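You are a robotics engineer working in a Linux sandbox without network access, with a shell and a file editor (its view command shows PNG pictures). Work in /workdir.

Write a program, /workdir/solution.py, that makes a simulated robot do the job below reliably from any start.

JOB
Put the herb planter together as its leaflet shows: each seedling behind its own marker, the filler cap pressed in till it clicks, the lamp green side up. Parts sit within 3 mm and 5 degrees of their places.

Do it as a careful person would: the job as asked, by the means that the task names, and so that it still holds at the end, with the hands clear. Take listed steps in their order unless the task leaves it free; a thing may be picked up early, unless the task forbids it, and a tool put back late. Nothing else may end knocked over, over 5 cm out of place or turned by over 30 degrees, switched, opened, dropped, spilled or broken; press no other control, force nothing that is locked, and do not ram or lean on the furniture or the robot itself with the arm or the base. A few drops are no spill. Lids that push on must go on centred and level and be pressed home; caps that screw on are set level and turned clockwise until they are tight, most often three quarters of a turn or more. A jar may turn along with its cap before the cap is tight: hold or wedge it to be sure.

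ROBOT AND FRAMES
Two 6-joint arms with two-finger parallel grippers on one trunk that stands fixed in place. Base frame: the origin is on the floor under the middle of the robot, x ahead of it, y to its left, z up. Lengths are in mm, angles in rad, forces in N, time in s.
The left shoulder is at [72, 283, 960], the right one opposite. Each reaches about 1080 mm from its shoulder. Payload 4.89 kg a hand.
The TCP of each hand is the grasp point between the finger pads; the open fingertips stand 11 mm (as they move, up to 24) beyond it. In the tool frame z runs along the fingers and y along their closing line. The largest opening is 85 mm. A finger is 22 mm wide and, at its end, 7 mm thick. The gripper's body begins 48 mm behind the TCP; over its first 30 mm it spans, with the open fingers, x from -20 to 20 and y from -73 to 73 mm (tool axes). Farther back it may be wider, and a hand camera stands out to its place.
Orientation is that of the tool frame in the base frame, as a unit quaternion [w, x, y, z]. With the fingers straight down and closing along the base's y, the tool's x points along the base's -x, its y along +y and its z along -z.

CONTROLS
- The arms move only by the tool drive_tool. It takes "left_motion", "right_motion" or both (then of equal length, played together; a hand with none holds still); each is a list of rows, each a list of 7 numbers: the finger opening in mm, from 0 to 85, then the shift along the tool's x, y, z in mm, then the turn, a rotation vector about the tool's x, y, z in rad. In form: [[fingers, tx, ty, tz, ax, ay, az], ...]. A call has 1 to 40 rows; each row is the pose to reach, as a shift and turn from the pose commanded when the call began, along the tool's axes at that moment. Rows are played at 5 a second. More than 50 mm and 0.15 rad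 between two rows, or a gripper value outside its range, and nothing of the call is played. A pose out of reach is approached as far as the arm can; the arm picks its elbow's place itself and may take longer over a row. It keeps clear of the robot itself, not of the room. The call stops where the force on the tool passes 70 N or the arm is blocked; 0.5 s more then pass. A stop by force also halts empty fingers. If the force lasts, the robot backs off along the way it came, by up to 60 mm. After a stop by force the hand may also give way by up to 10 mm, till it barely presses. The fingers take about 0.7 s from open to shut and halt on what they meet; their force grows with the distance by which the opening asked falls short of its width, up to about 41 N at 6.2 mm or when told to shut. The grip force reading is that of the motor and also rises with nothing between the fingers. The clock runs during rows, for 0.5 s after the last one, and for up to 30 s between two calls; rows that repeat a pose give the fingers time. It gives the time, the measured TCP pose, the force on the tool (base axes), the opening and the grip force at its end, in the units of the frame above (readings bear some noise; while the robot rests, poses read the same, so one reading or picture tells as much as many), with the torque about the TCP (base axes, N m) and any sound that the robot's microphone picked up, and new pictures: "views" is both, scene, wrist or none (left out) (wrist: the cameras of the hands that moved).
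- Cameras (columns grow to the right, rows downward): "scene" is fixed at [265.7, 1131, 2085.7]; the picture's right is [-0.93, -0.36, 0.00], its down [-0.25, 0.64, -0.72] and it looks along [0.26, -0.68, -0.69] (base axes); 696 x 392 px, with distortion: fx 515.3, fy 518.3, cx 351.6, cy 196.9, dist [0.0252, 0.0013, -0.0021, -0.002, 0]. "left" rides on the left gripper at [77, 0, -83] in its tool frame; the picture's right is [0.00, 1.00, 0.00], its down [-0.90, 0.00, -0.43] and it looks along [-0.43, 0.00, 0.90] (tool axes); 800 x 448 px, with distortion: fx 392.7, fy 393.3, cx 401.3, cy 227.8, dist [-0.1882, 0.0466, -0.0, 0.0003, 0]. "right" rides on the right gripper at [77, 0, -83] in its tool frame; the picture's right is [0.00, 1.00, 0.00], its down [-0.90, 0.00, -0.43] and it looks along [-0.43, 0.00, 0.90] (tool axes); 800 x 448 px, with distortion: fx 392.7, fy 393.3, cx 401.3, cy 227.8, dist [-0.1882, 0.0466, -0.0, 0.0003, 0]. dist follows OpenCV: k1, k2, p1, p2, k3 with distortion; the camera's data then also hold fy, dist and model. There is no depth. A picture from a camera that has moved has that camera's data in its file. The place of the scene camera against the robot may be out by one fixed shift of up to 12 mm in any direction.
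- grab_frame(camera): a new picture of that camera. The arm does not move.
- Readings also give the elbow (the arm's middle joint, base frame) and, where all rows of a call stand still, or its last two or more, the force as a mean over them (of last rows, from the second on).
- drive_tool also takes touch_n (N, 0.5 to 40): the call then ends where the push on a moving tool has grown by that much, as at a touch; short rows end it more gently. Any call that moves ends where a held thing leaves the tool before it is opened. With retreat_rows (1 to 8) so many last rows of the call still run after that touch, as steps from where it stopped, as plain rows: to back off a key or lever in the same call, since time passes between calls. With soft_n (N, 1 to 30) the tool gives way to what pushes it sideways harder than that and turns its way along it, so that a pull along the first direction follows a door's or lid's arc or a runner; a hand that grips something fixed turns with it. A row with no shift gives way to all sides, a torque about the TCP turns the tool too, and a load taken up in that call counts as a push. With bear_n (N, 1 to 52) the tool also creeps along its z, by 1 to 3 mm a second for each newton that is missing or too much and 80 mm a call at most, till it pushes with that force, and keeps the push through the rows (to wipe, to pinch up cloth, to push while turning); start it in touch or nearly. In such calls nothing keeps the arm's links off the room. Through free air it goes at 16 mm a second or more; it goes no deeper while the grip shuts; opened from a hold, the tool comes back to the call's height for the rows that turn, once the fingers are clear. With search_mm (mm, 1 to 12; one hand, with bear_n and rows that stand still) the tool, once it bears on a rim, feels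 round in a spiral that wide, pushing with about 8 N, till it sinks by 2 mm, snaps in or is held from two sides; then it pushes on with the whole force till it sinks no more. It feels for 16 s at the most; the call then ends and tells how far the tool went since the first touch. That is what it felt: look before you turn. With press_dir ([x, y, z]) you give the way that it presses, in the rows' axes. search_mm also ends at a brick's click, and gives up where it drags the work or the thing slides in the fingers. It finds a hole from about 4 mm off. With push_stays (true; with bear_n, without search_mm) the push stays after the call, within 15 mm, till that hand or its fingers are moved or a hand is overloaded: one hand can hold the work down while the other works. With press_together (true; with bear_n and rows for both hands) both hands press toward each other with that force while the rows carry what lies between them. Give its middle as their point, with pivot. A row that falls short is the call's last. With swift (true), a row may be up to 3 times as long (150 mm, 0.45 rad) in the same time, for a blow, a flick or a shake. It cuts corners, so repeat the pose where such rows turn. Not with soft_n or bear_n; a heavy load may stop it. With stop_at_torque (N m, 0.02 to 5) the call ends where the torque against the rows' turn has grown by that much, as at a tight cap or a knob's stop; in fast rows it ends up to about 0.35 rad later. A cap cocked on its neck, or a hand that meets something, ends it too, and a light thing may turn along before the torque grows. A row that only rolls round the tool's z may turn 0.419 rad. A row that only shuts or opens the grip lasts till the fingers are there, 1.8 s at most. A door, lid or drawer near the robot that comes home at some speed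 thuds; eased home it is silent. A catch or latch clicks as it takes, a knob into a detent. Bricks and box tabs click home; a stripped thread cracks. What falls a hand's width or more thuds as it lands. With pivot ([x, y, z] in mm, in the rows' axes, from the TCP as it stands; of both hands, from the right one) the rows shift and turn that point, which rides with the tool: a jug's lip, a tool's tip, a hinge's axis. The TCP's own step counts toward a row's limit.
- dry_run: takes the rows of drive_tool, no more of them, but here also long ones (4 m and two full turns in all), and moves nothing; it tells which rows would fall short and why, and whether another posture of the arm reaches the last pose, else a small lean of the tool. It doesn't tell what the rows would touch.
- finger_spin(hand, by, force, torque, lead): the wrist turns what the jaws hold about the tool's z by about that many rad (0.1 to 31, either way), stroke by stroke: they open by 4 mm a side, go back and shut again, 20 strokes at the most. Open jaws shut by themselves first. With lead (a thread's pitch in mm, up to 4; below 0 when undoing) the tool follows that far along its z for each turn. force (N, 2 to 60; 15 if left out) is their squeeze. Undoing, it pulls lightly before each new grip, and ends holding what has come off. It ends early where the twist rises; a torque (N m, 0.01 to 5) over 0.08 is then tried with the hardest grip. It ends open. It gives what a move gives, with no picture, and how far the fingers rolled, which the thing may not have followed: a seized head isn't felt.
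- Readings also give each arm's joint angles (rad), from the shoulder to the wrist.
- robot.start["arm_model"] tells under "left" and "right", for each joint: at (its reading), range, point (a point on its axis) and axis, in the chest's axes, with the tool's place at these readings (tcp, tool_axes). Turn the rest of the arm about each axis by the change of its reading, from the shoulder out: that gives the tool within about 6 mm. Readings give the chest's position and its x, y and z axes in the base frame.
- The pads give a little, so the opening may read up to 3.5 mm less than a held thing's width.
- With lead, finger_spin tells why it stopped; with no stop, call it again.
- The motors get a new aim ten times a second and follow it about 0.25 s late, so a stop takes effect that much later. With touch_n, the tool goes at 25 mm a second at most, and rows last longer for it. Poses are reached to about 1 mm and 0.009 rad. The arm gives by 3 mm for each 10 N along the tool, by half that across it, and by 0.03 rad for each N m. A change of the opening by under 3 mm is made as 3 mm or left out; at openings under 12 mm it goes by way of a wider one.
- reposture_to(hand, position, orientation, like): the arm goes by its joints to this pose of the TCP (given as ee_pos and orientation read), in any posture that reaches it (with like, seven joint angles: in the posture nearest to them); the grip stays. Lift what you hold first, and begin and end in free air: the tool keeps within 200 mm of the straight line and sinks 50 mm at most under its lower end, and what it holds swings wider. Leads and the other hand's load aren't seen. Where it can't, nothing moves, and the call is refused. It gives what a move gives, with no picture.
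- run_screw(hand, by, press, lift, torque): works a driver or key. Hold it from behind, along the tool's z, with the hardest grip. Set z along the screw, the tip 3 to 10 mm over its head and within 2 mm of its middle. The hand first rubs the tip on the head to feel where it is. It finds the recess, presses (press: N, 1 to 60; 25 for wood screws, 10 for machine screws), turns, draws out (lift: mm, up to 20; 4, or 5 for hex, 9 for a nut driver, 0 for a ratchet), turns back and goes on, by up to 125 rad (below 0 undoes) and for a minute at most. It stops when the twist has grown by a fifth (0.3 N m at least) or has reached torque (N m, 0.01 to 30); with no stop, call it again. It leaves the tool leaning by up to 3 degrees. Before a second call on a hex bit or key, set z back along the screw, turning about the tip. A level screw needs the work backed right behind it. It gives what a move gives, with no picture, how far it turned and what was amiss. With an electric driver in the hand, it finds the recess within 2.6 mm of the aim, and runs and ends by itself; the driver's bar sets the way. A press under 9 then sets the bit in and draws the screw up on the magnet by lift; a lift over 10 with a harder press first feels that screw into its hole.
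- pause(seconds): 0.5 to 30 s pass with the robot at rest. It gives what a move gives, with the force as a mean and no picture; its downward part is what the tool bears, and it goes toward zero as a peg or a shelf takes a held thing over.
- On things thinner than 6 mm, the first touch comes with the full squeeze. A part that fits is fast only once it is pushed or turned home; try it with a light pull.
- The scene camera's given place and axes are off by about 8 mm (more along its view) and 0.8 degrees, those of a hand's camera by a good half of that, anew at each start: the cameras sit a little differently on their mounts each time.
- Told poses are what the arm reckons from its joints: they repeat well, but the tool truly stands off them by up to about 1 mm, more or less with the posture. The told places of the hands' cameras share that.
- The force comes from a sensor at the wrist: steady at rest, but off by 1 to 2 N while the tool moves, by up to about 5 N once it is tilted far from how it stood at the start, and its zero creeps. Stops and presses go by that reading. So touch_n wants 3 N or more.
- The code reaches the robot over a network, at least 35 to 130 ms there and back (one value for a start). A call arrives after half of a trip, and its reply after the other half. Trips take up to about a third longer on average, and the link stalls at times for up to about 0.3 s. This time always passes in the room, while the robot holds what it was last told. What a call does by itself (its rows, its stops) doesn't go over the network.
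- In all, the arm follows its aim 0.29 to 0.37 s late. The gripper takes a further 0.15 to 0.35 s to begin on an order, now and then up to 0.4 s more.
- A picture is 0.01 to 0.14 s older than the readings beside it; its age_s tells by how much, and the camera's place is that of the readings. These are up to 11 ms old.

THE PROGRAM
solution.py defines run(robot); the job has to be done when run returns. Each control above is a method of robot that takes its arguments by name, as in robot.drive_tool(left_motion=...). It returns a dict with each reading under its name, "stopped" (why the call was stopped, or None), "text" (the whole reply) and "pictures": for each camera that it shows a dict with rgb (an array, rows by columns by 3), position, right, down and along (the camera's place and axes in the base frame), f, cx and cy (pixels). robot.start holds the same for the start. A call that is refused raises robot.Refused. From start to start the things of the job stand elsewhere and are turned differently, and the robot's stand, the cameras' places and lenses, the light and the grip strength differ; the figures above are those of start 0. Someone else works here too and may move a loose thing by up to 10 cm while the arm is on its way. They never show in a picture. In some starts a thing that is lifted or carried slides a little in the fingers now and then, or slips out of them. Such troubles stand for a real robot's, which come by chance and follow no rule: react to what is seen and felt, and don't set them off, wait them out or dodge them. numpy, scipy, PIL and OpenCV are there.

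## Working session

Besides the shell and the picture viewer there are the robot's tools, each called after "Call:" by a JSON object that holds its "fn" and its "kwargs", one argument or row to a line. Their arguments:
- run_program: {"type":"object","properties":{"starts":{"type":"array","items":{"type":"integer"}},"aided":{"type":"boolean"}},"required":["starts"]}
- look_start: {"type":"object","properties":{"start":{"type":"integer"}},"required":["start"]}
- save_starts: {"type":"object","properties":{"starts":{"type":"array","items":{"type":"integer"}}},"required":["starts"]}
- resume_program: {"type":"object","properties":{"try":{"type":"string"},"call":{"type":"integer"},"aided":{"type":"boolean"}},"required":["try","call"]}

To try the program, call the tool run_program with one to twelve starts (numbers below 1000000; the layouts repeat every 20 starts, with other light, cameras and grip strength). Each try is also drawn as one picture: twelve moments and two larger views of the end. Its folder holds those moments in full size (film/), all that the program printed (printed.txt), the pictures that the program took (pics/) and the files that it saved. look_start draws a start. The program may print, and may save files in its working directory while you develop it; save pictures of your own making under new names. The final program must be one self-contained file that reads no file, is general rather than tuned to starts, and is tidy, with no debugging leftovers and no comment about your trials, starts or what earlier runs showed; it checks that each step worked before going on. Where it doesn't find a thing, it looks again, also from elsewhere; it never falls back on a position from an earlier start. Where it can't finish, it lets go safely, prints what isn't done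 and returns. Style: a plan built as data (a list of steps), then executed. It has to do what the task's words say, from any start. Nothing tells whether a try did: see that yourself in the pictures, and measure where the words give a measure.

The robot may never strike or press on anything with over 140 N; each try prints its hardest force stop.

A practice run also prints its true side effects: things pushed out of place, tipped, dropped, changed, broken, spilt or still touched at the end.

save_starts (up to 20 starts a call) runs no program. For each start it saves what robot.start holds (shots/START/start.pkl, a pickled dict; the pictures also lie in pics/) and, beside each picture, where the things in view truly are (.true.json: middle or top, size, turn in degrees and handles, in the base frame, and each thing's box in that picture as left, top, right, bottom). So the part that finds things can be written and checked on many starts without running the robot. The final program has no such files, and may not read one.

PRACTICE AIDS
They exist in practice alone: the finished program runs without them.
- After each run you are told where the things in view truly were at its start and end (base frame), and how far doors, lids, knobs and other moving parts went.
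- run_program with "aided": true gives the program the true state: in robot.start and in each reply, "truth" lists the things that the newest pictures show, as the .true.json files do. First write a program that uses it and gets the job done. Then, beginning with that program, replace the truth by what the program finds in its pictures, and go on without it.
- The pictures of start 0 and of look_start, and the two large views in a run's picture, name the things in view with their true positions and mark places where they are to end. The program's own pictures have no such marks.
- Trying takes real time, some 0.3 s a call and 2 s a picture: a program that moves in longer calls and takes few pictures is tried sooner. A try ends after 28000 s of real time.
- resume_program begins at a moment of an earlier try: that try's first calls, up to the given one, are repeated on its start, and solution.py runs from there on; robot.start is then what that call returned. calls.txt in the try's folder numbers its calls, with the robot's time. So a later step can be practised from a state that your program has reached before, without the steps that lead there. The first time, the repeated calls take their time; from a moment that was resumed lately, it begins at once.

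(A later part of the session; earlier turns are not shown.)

View /workdir/v/starts3.jpg

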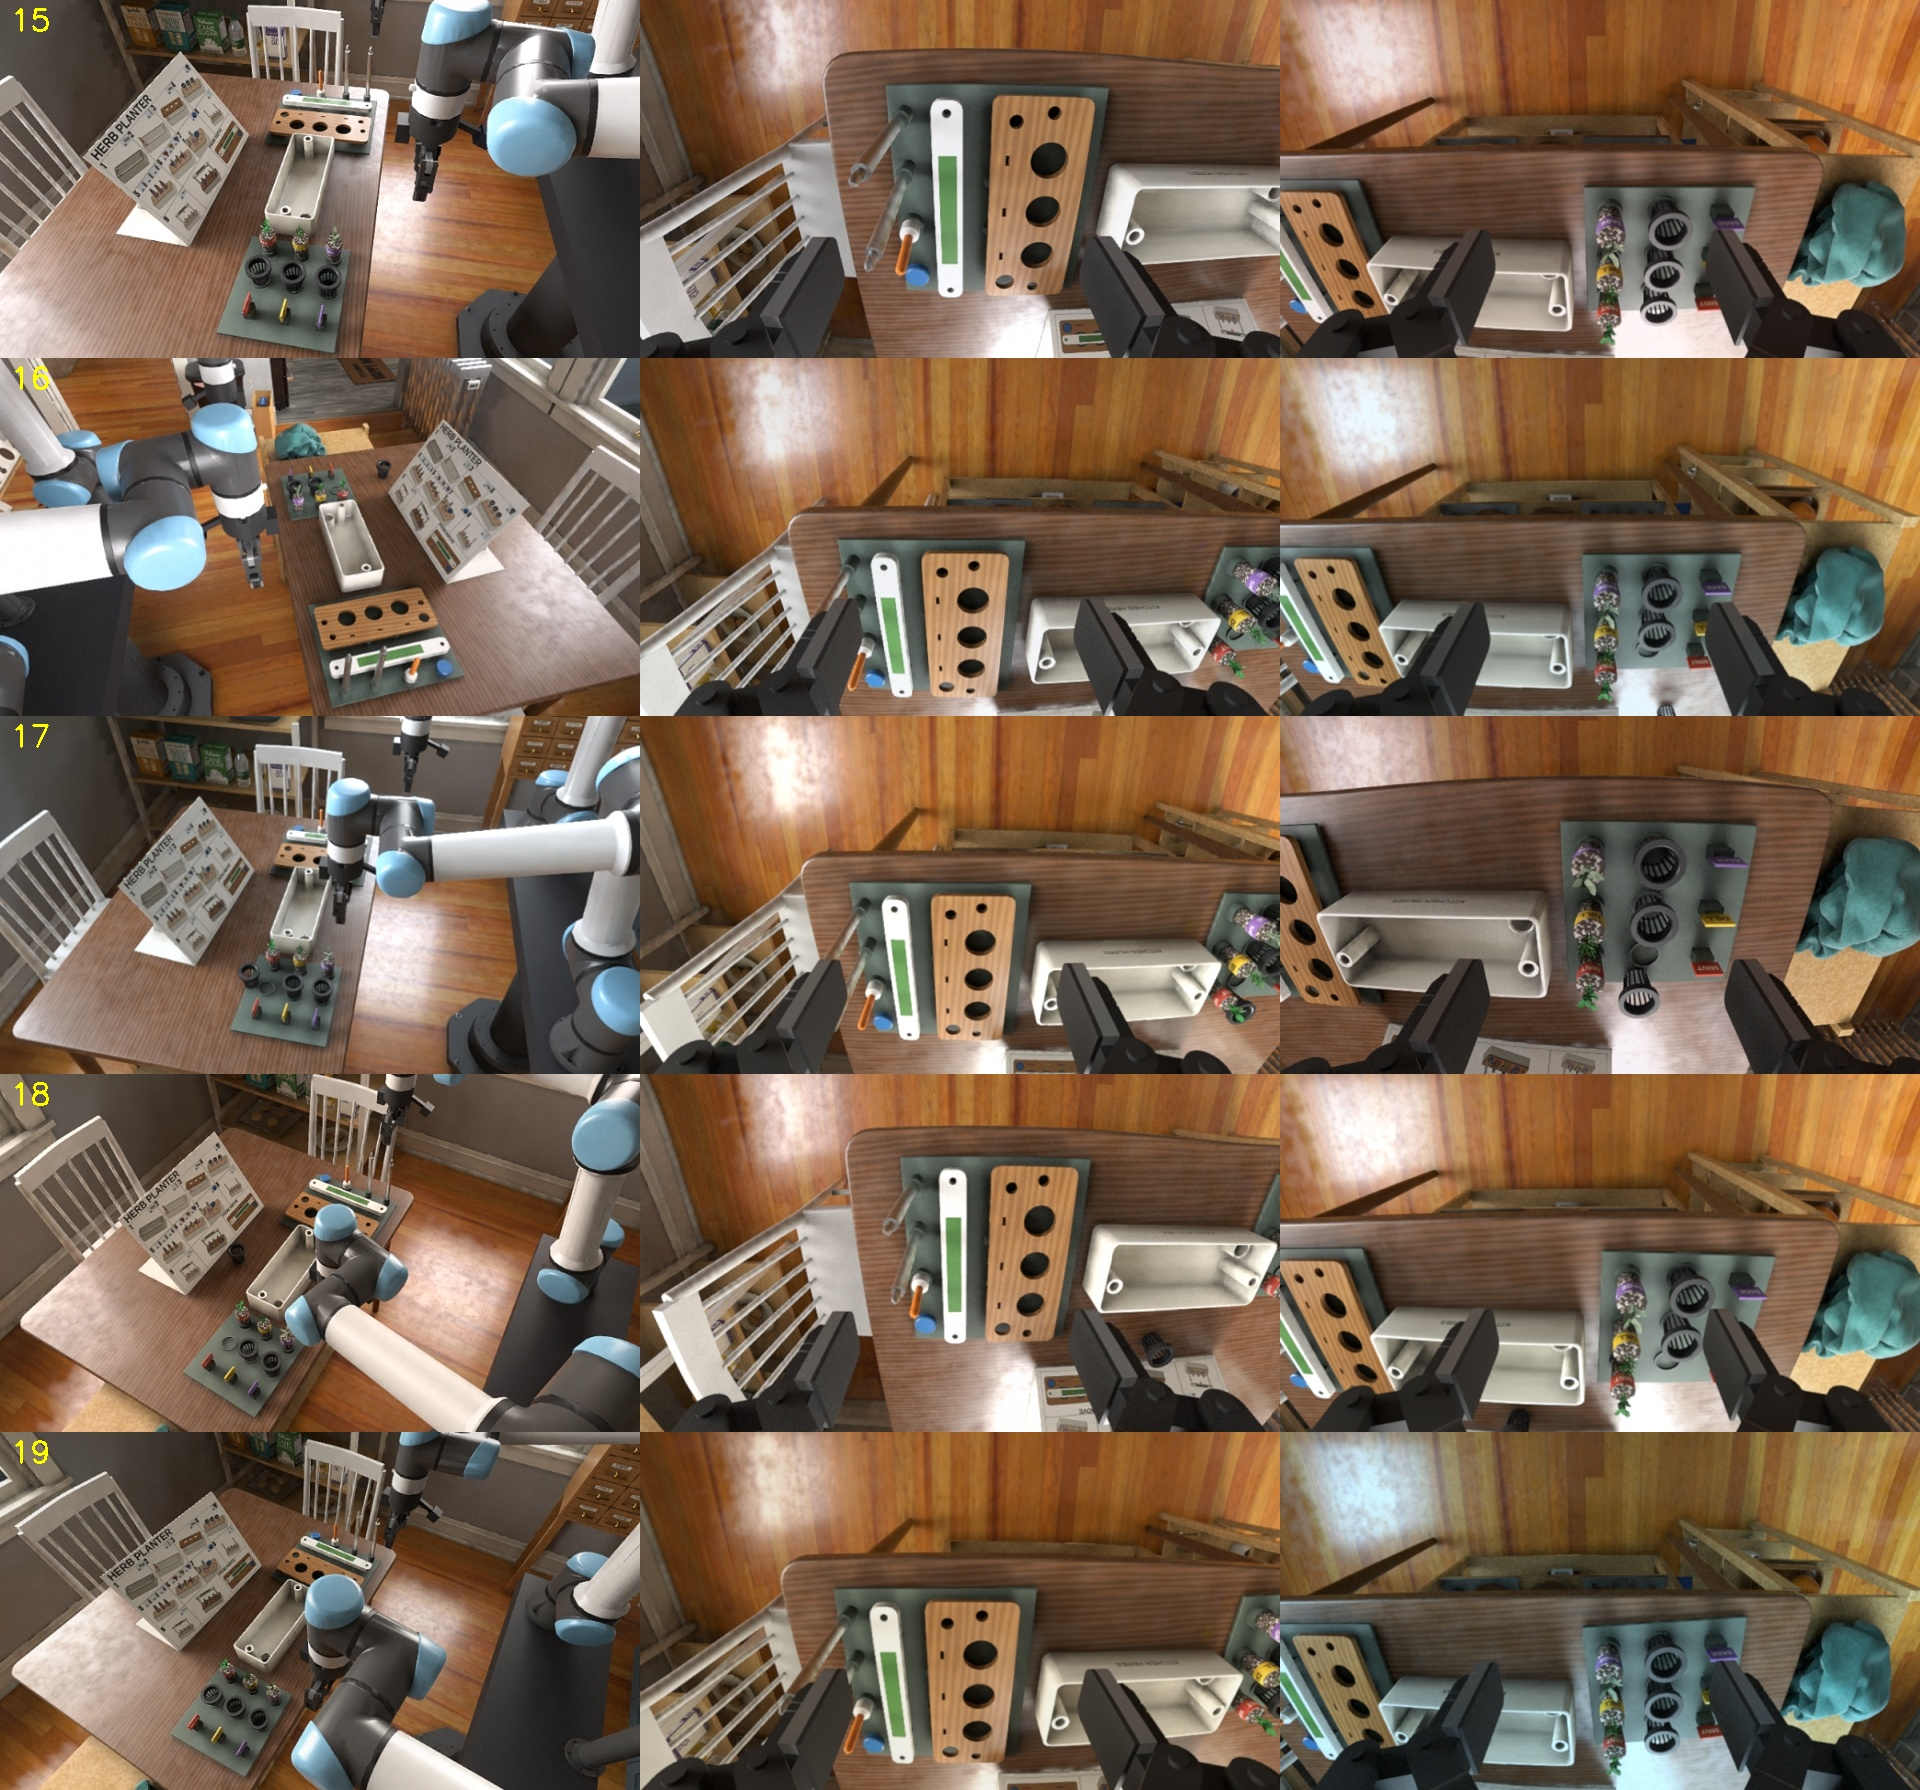

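Call:
{"fn": "look_start", "kwargs": {
  "start": 2
}}

```text
time_s: 0.0
left_ee_pos: [578.0, 227.6, 1079.5]
left_orientation: [0.0, 0.0, 1.0, 0.0]
left_contact_force: [0.2, 0.3, -0.1]
left_ft_torque: [-0.04, 0.03, 0.01]
left_grip_width: 85.1
left_finger_force: 0.0
left_joint angles: [0.11, 0.115, 0.0, 1.613, 1.726, 1.571, 0.11]
left_elbow: [107.0, 408.0, 1382.0]
right_ee_pos: [519.8, -208.9, 1053.7]
right_orientation: [0.0, 0.0, 1.0, 0.0]
right_contact_force: [-0.1, -0.2, 0.0]
right_ft_torque: [0.02, -0.02, 0.0]
right_grip_width: 85.1
right_finger_force: 0.0
right_joint angles: [0.162, 0.014, 0.0, 1.785, 1.799, 1.571, 0.162]
right_elbow: [65.0, -412.2, 1384.9]
chest position: [0.0, -0.1, 960.0]
chest axes: [[1.0, 0.0, 0.0], [0.0, 1.0, 0.0], [0.0, 0.0, 1.0]]
pictures: runs/002_start2/pics/000_scene.png, runs/002_start2/pics/000_right.png, runs/002_start2/pics/000_left.png
```

```bash
cd /workdir; mkdir -p dev; cat > dev/base.py <<'EOF'
import numpy as np, cv2, pickle
from scipy.spatial.transform import Rotation as Rot, Slerp
DOWN = np.diag([-1.0, 1.0, -1.0])
def rz(d): return Rot.from_euler('z', d, degrees=True).as_matrix()
def ry(d): return Rot.from_euler('y', d, degrees=True).as_matrix()
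def rx(d): return Rot.from_euler('x', d, degrees=True).as_matrix()
class H:
    def __init__(s, robot, side):
        s.r=robot; s.side=side; s.take(robot.start); s.p=s.mp.copy(); s.R=s.mR.copy(); s.g=min(85,s.w)
    def take(s, o):
        s.o=o; s.mp=np.array(o[s.side+'_ee_pos'],float); q=o[s.side+'_orientation']
        s.mR=Rot.from_quat([q[1],q[2],q[3],q[0]]).as_matrix(); s.w=o[s.side+'_grip_width']; s.f=np.array(o[s.side+'_contact_force'])
    def go(s, p=None, R=None, g=None, step=40, astep=0.13, views='none', hold=0, **kw):
        p=s.p if p is None else np.array(p,float); R=s.R if R is None else R; g=s.g if g is None else g
        d=s.R.T@(p-s.p); rv=Rot.from_matrix(s.R.T@R).as_rotvec()
        n=int(max(1,np.ceil(np.linalg.norm(d)/step),np.ceil(np.linalg.norm(rv)/astep)))
        rows=[[g,*(d*k/n),*(rv*k/n)] for k in range(1,n+1)]; rows+= [rows[-1]]*hold
        rows=[[float(x) for x in r] for r in rows]
        o=s.r.drive_tool(**{s.side+'_motion':rows},views=views,**kw); s.take(o); s.g=g
        if o['stopped']: s.p=s.mp.copy(); s.R=s.mR.copy(); print('stopped',o['stopped'])
        else: s.p=p; s.R=R
        return o
CAMP=np.array([77,0,-83.]); CAMA=np.array([-0.4302,0,0.9027])
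def look_pose(target, dist, R):
    return np.array(target,float)-R@CAMA*dist-R@CAMP
EOF
cat dev/base.py > solution.py; cat >> solution.py <<'EOF'
def run(robot):
    L=H(robot,'left'); Rr=H(robot,'right')
    log=[]
    def shot(h,t,d,R):
        p=look_pose(t,d,R); o=h.go(p,R,views='wrist',hold=1); print(len(log),h.side,p.round(),h.mp, o['time_s']); log.append(o)
    R=ry(-40)@DOWN
    Rr.go([600,-250,1100])
    L.go([650,100,1100])
    shot(L,[1090,50,900],420,R)
    print(log[-1]['text'])
    shot(L,[1110,130,950],250,R)
    shot(L,[1110,-30,950],250,R)
    L.go([700,100,1100])
    R=ry(25.5)@DOWN
    shot(L,[790,50,800],300,R)
    shot(L,[790,330,800],300,R)
    shot(L,[790,330,800],220,DOWN)
    L.go([600,400,1100],DOWN)
    shot(Rr,[790,-260,800],330,R)
    shot(Rr,[790,-205,780],230,R)
    pickle.dump(log,open('log.pkl','wb'))
EOF
```

```text
(no output)
```

Call:
{"fn": "run_program", "kwargs": {
  "starts": [2],
  "aided": true
}}

```text
start 2: the program ran to its end; ended at 24 s after 12 calls; force stops 0; side effects: none; picture: runs/003_start2/film.png
truly, at the start (base frame, mm): planter trough middle [790.0, 50.0, 787.0], turned -90.0 degrees; water-level float middle [820.0, -370.0, 811.0], turned -90.0 degrees; planter deck middle [790.0, -205.0, 772.0], turned 0.0 degrees; net cup middle [675.0, 330.0, 785.0], turned -90.0 degrees; sage seedling middle [675.0, 255.0, 814.0], turned -90.0 degrees; sage marker middle [675.0, 410.0, 785.0], turned -90.0 degrees; net cup middle [750.0, 330.0, 785.0], turned -90.0 degrees; dill seedling middle [750.0, 255.0, 812.0], turned -90.0 degrees; dill marker middle [750.0, 410.0, 785.0], turned -90.0 degrees; net cup middle [920.0, 309.0, 777.0], turned -134.0 degrees; mint seedling middle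 [825.0, 255.0, 810.0], turned -90.0 degrees; mint marker middle [825.0, 410.0, 785.0], turned -90.0 degrees; lamp post middle [665.0, -370.0, 857.0], turned -90.0 degrees; lamp post middle [735.0, -370.0, 857.0], turned -90.0 degrees; grow lamp middle [790.0, -317.0, 778.0], turned 0.0 degrees; filler cap middle [905.0, -367.0, 767.0], turned 0.0 degrees
truly, at the end (base frame, mm): planter trough middle [790.0, 50.0, 787.0], turned -90.0 degrees; water-level float middle [820.0, -370.0, 811.0], turned -90.0 degrees; planter deck middle [790.0, -205.0, 772.0], turned 0.0 degrees; net cup middle [675.0, 330.0, 785.0], turned -90.0 degrees; sage seedling middle [675.0, 255.0, 814.0], turned -90.0 degrees; sage marker middle [675.0, 410.0, 785.0], turned -90.0 degrees; net cup middle [750.0, 330.0, 785.0], turned -90.0 degrees; dill seedling middle [750.0, 255.0, 812.0], turned -90.0 degrees; dill marker middle [750.0, 410.0, 785.0], turned -90.0 degrees; net cup middle [920.0, 309.0, 777.0], turned -134.0 degrees; mint seedling middle [825.0, 255.0, 810.0], turned -90.0 degrees; mint marker middle [825.0, 410.0, 785.0], turned -90.0 degrees; lamp post middle [665.0, -370.0, 857.0], turned -90.0 degrees; lamp post middle [735.0, -370.0, 857.0], turned -90.0 degrees; grow lamp middle [790.0, -317.0, 778.0], turned 0.0 degrees; filler cap middle [905.0, -367.0, 767.0], turned 0.0 degrees
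0 left [ 820.   50. 1060.] [ 819.8   50.3 1059.9] 5.2
time_s: 5.2
left_ee_pos: [819.8, 50.3, 1059.9]
left_orientation: [0.342, -0.001, 0.94, -0.002]
left_contact_force: [0.0, -1.5, -1.1]
left_ft_torque: [0.14, -0.03, 0.14]
left_grip_width: 85.1
left_finger_force: 0.1
left_joint angles: [0.358, 0.614, 0.0, 1.279, 2.56, 1.796, 0.281]
left_elbow: [286.8, 327.9, 1306.8]
right_ee_pos: [600.0, -250.4, 1100.2]
right_orientation: [0.0, 0.0, 1.0, 0.0]
right_contact_force: [-0.4, -0.3, -0.7]
right_ft_torque: [0.03, -0.06, -0.02]
right_grip_width: 85.1
right_finger_force: 0.1
right_joint angles: [0.065, 0.141, 0.0, 1.529, 1.669, 1.571, 0.066]
right_elbow: [119.0, -409.0, 1381.0]
left joints allow a turn about the tool's z of: [3.316, -2.793]
chest position: [0.0, -0.1, 960.0]
chest axes: [[1.0, 0.0, 0.0001], [0.0, 1.0, 0.0], [-0.0001, 0.0, 1.0]]
1 left [ 995.  130. 1040.] [ 994.4  130.6 1039.6] 7.1
2 left [ 995.  -30. 1040.] [ 993.6    8.  1038.9] 8.7
3 left [824.  50. 992.] [ 801.7   97.2 1008.5] 14.0
4 left [824. 330. 992.] [ 801.9  376.6 1008.9] 16.4
5 left [772. 330. 916.] [766.  377.  923.3] 18.1
6 right [ 824. -260. 1022.] [ 800.6 -259.2 1028.5] 22.5
7 right [ 824. -205.  902.] [ 805.7 -204.3  909. ] 24.3
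```

```bash
cd /workdir; ls runs/003_start2 runs/003_start2/pics; cat runs/003_start2/calls.txt | cut -c1-300; python3 -c "
import pickle
l=pickle.load(open('runs/003_start2/log.pkl','rb'))
print(l[2]['text']); print(l[2].keys()); print(l[3]['text'])"
```

```text
runs/003_start2:
calls.txt
film
film.png
log.pkl
pics
printed.txt
solution.py

runs/003_start2/pics:
000_left.json
000_left.png
000_right.json
000_right.png
000_scene.json
000_scene.png
003_left.json
003_left.png
005_left.json
005_left.png
006_left.json
006_left.png
009_left.json
009_left.png
010_left.json
010_left.png
011_left.json
011_left.png
014_right.json
014_right.png
015_right.json
015_right.png
1 1.3 s drive_tool
2 3.0 s drive_tool
3 5.2 s drive_tool
4 7.1 s drive_tool
5 8.7 s drive_tool
6 11.6 s drive_tool
7 14.0 s drive_tool
8 16.4 s drive_tool
9 18.1 s drive_tool
10 20.3 s drive_tool
11 22.5 s drive_tool
12 24.3 s drive_tool
time_s: 8.7
left_ee_pos: [993.6, 8.0, 1038.9]
left_orientation: [0.342, -0.001, 0.94, -0.002]
left_contact_force: [0.0, -1.4, -1.2]
left_ft_torque: [0.14, -0.05, 0.13]
left_grip_width: 85.1
left_finger_force: 0.0
left_joint angles: [0.333, 1.297, 0.0, 0.049, 2.018, 1.78, 0.262]
left_elbow: [444.1, 279.1, 1074.9]
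left hand out of reach, approached as far as the arm can: row 4 (row 4: joint 3 at its end (1 is at the shoulder); short by 38.0 mm and 0.0 rad)
right_ee_pos: [599.8, -250.5, 1100.2]
right_orientation: [0.0, 0.0, 1.0, 0.0]
right_contact_force: [-0.8, -0.4, -0.6]
right_ft_torque: [0.07, -0.12, -0.02]
right_grip_width: 85.1
right_finger_force: 0.0
right_joint angles: [0.065, 0.141, 0.0, 1.529, 1.669, 1.571, 0.066]
right_elbow: [119.0, -409.0, 1381.0]
left joints allow a turn about the tool's z of: [3.316, -2.793]
chest position: [0.0, -0.1, 960.0]
chest axes: [[1.0, -0.0001, 0.0], [0.0001, 1.0, -0.0001], [0.0, 0.0001, 1.0]]
dict_keys(['stopped', 'text', 'time_s', 'left_ee_pos', 'left_orientation', 'left_contact_force', 'left_ft_torque', 'left_grip_width', 'left_finger_force', 'left_joint angles', 'left_elbow', 'left hand out of reach, approached as far as the arm can', 'right_ee_pos', 'right_orientation', 'right_contact_force', 'right_ft_torque', 'right_grip_width', 'right_finger_force', 'right_joint angles', 'right_elbow', "left joints allow a turn about the tool's z of", 'chest position', 'chest axes', 'truth', 'pictures'])
time_s: 14.0
left_ee_pos: [801.7, 97.2, 1008.5]
left_orientation: [-0.124, -0.002, 0.992, 0.0]
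left_contact_force: [0.1, 1.2, 0.1]
left_ft_torque: [-0.17, -0.01, 0.04]
left_grip_width: 85.1
left_finger_force: 0.1
left_joint angles: [0.227, 1.154, 0.0, 0.065, 0.976, 1.515, 0.223]
left_elbow: [437.1, 326.0, 1132.1]
left hand out of reach, approached as far as the arm can: row 8 (row 8: joint 3 at its end (1 is at the shoulder); short by 10.0 mm and 0.07 rad)
right_ee_pos: [600.1, -250.2, 1100.1]
right_orientation: [0.0, 0.0, 1.0, 0.0]
right_contact_force: [-0.6, -0.7, -0.1]
right_ft_torque: [0.1, -0.08, 0.0]
right_grip_width: 85.1
right_finger_force: 0.1
right_joint angles: [0.066, 0.141, 0.0, 1.529, 1.669, 1.571, 0.066]
right_elbow: [119.0, -409.0, 1381.0]
left joints allow a turn about the tool's z of: [3.142, -2.793]
chest position: [0.1, 0.0, 960.0]
chest axes: [[1.0, 0.0, -0.0001], [0.0, 1.0, -0.0001], [0.0001, 0.0001, 1.0]]
```

View /workdir/runs/003_start2/film.png

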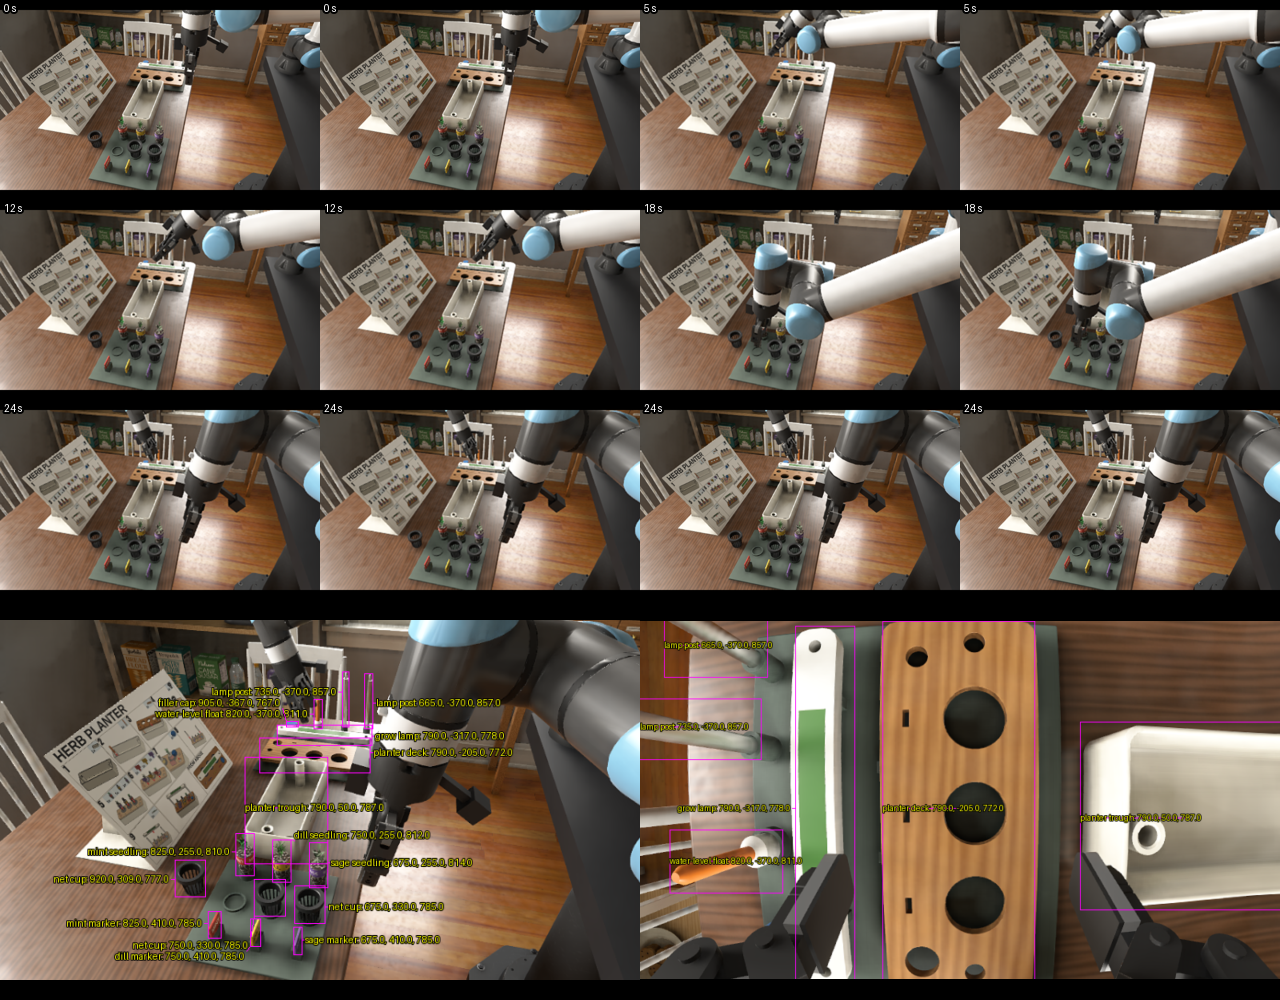

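```bash
cd /workdir; python3 -c "
import cv2,numpy as np
for n in ('003','005','006'):
    i=cv2.imread(f'runs/003_start2/pics/{n}_left.png')[::-1,::-1]
    cv2.imwrite(f'v/leaf{n}.png',cv2.resize(i,None,fx=2,fy=2,interpolation=cv2.INTER_CUBIC))
"
```

```text
(no output)
```

View /workdir/v/leaf003.png

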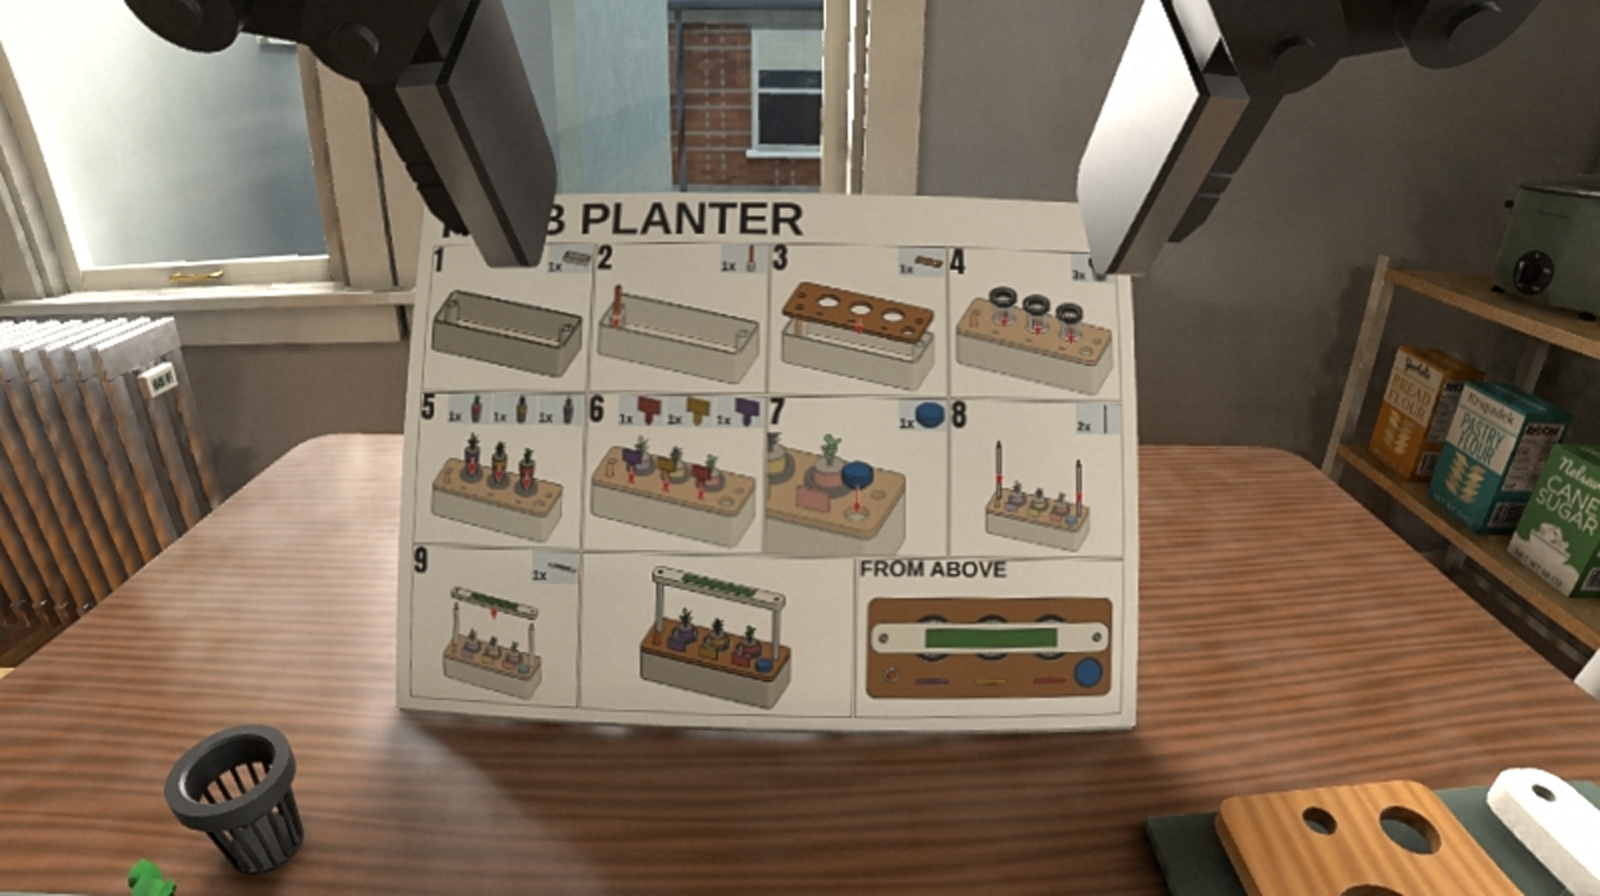

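View /workdir/v/leaf005.png

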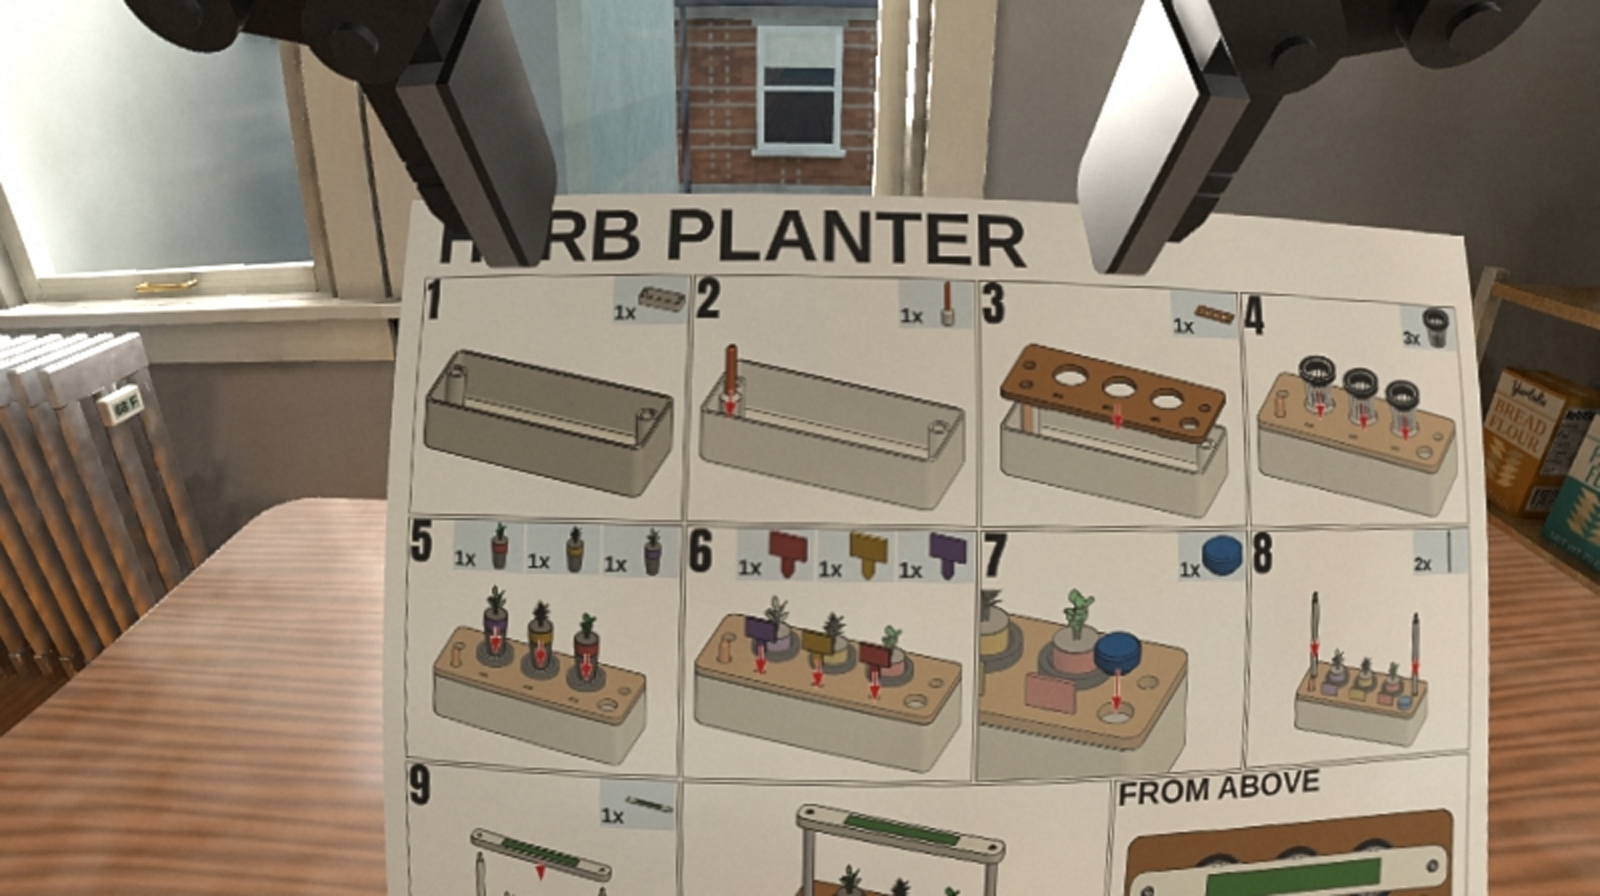

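View /workdir/v/leaf006.png

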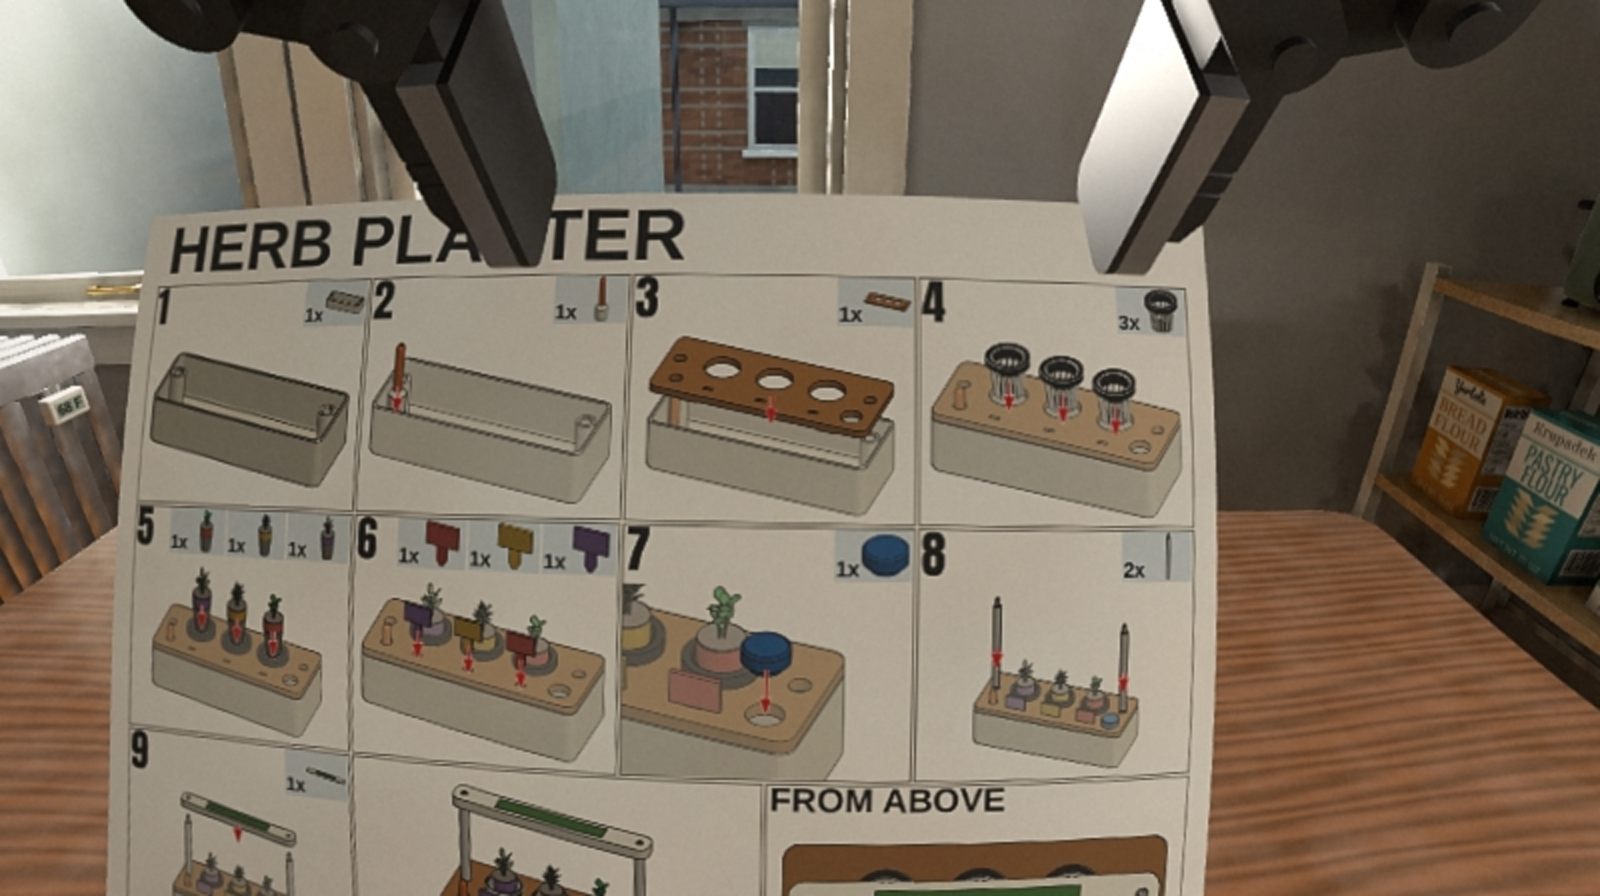

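```bash
cd /workdir; python3 -c "
import cv2,numpy as np
for n in ('009_left','010_left','011_left','014_right','015_right'):
    i=cv2.imread(f'runs/003_start2/pics/{n}.png')[::-1,::-1]
    cv2.imwrite(f'v/p{n}.png',cv2.resize(i,None,fx=2,fy=2,interpolation=cv2.INTER_CUBIC))
"
```

```text
(no output)
```

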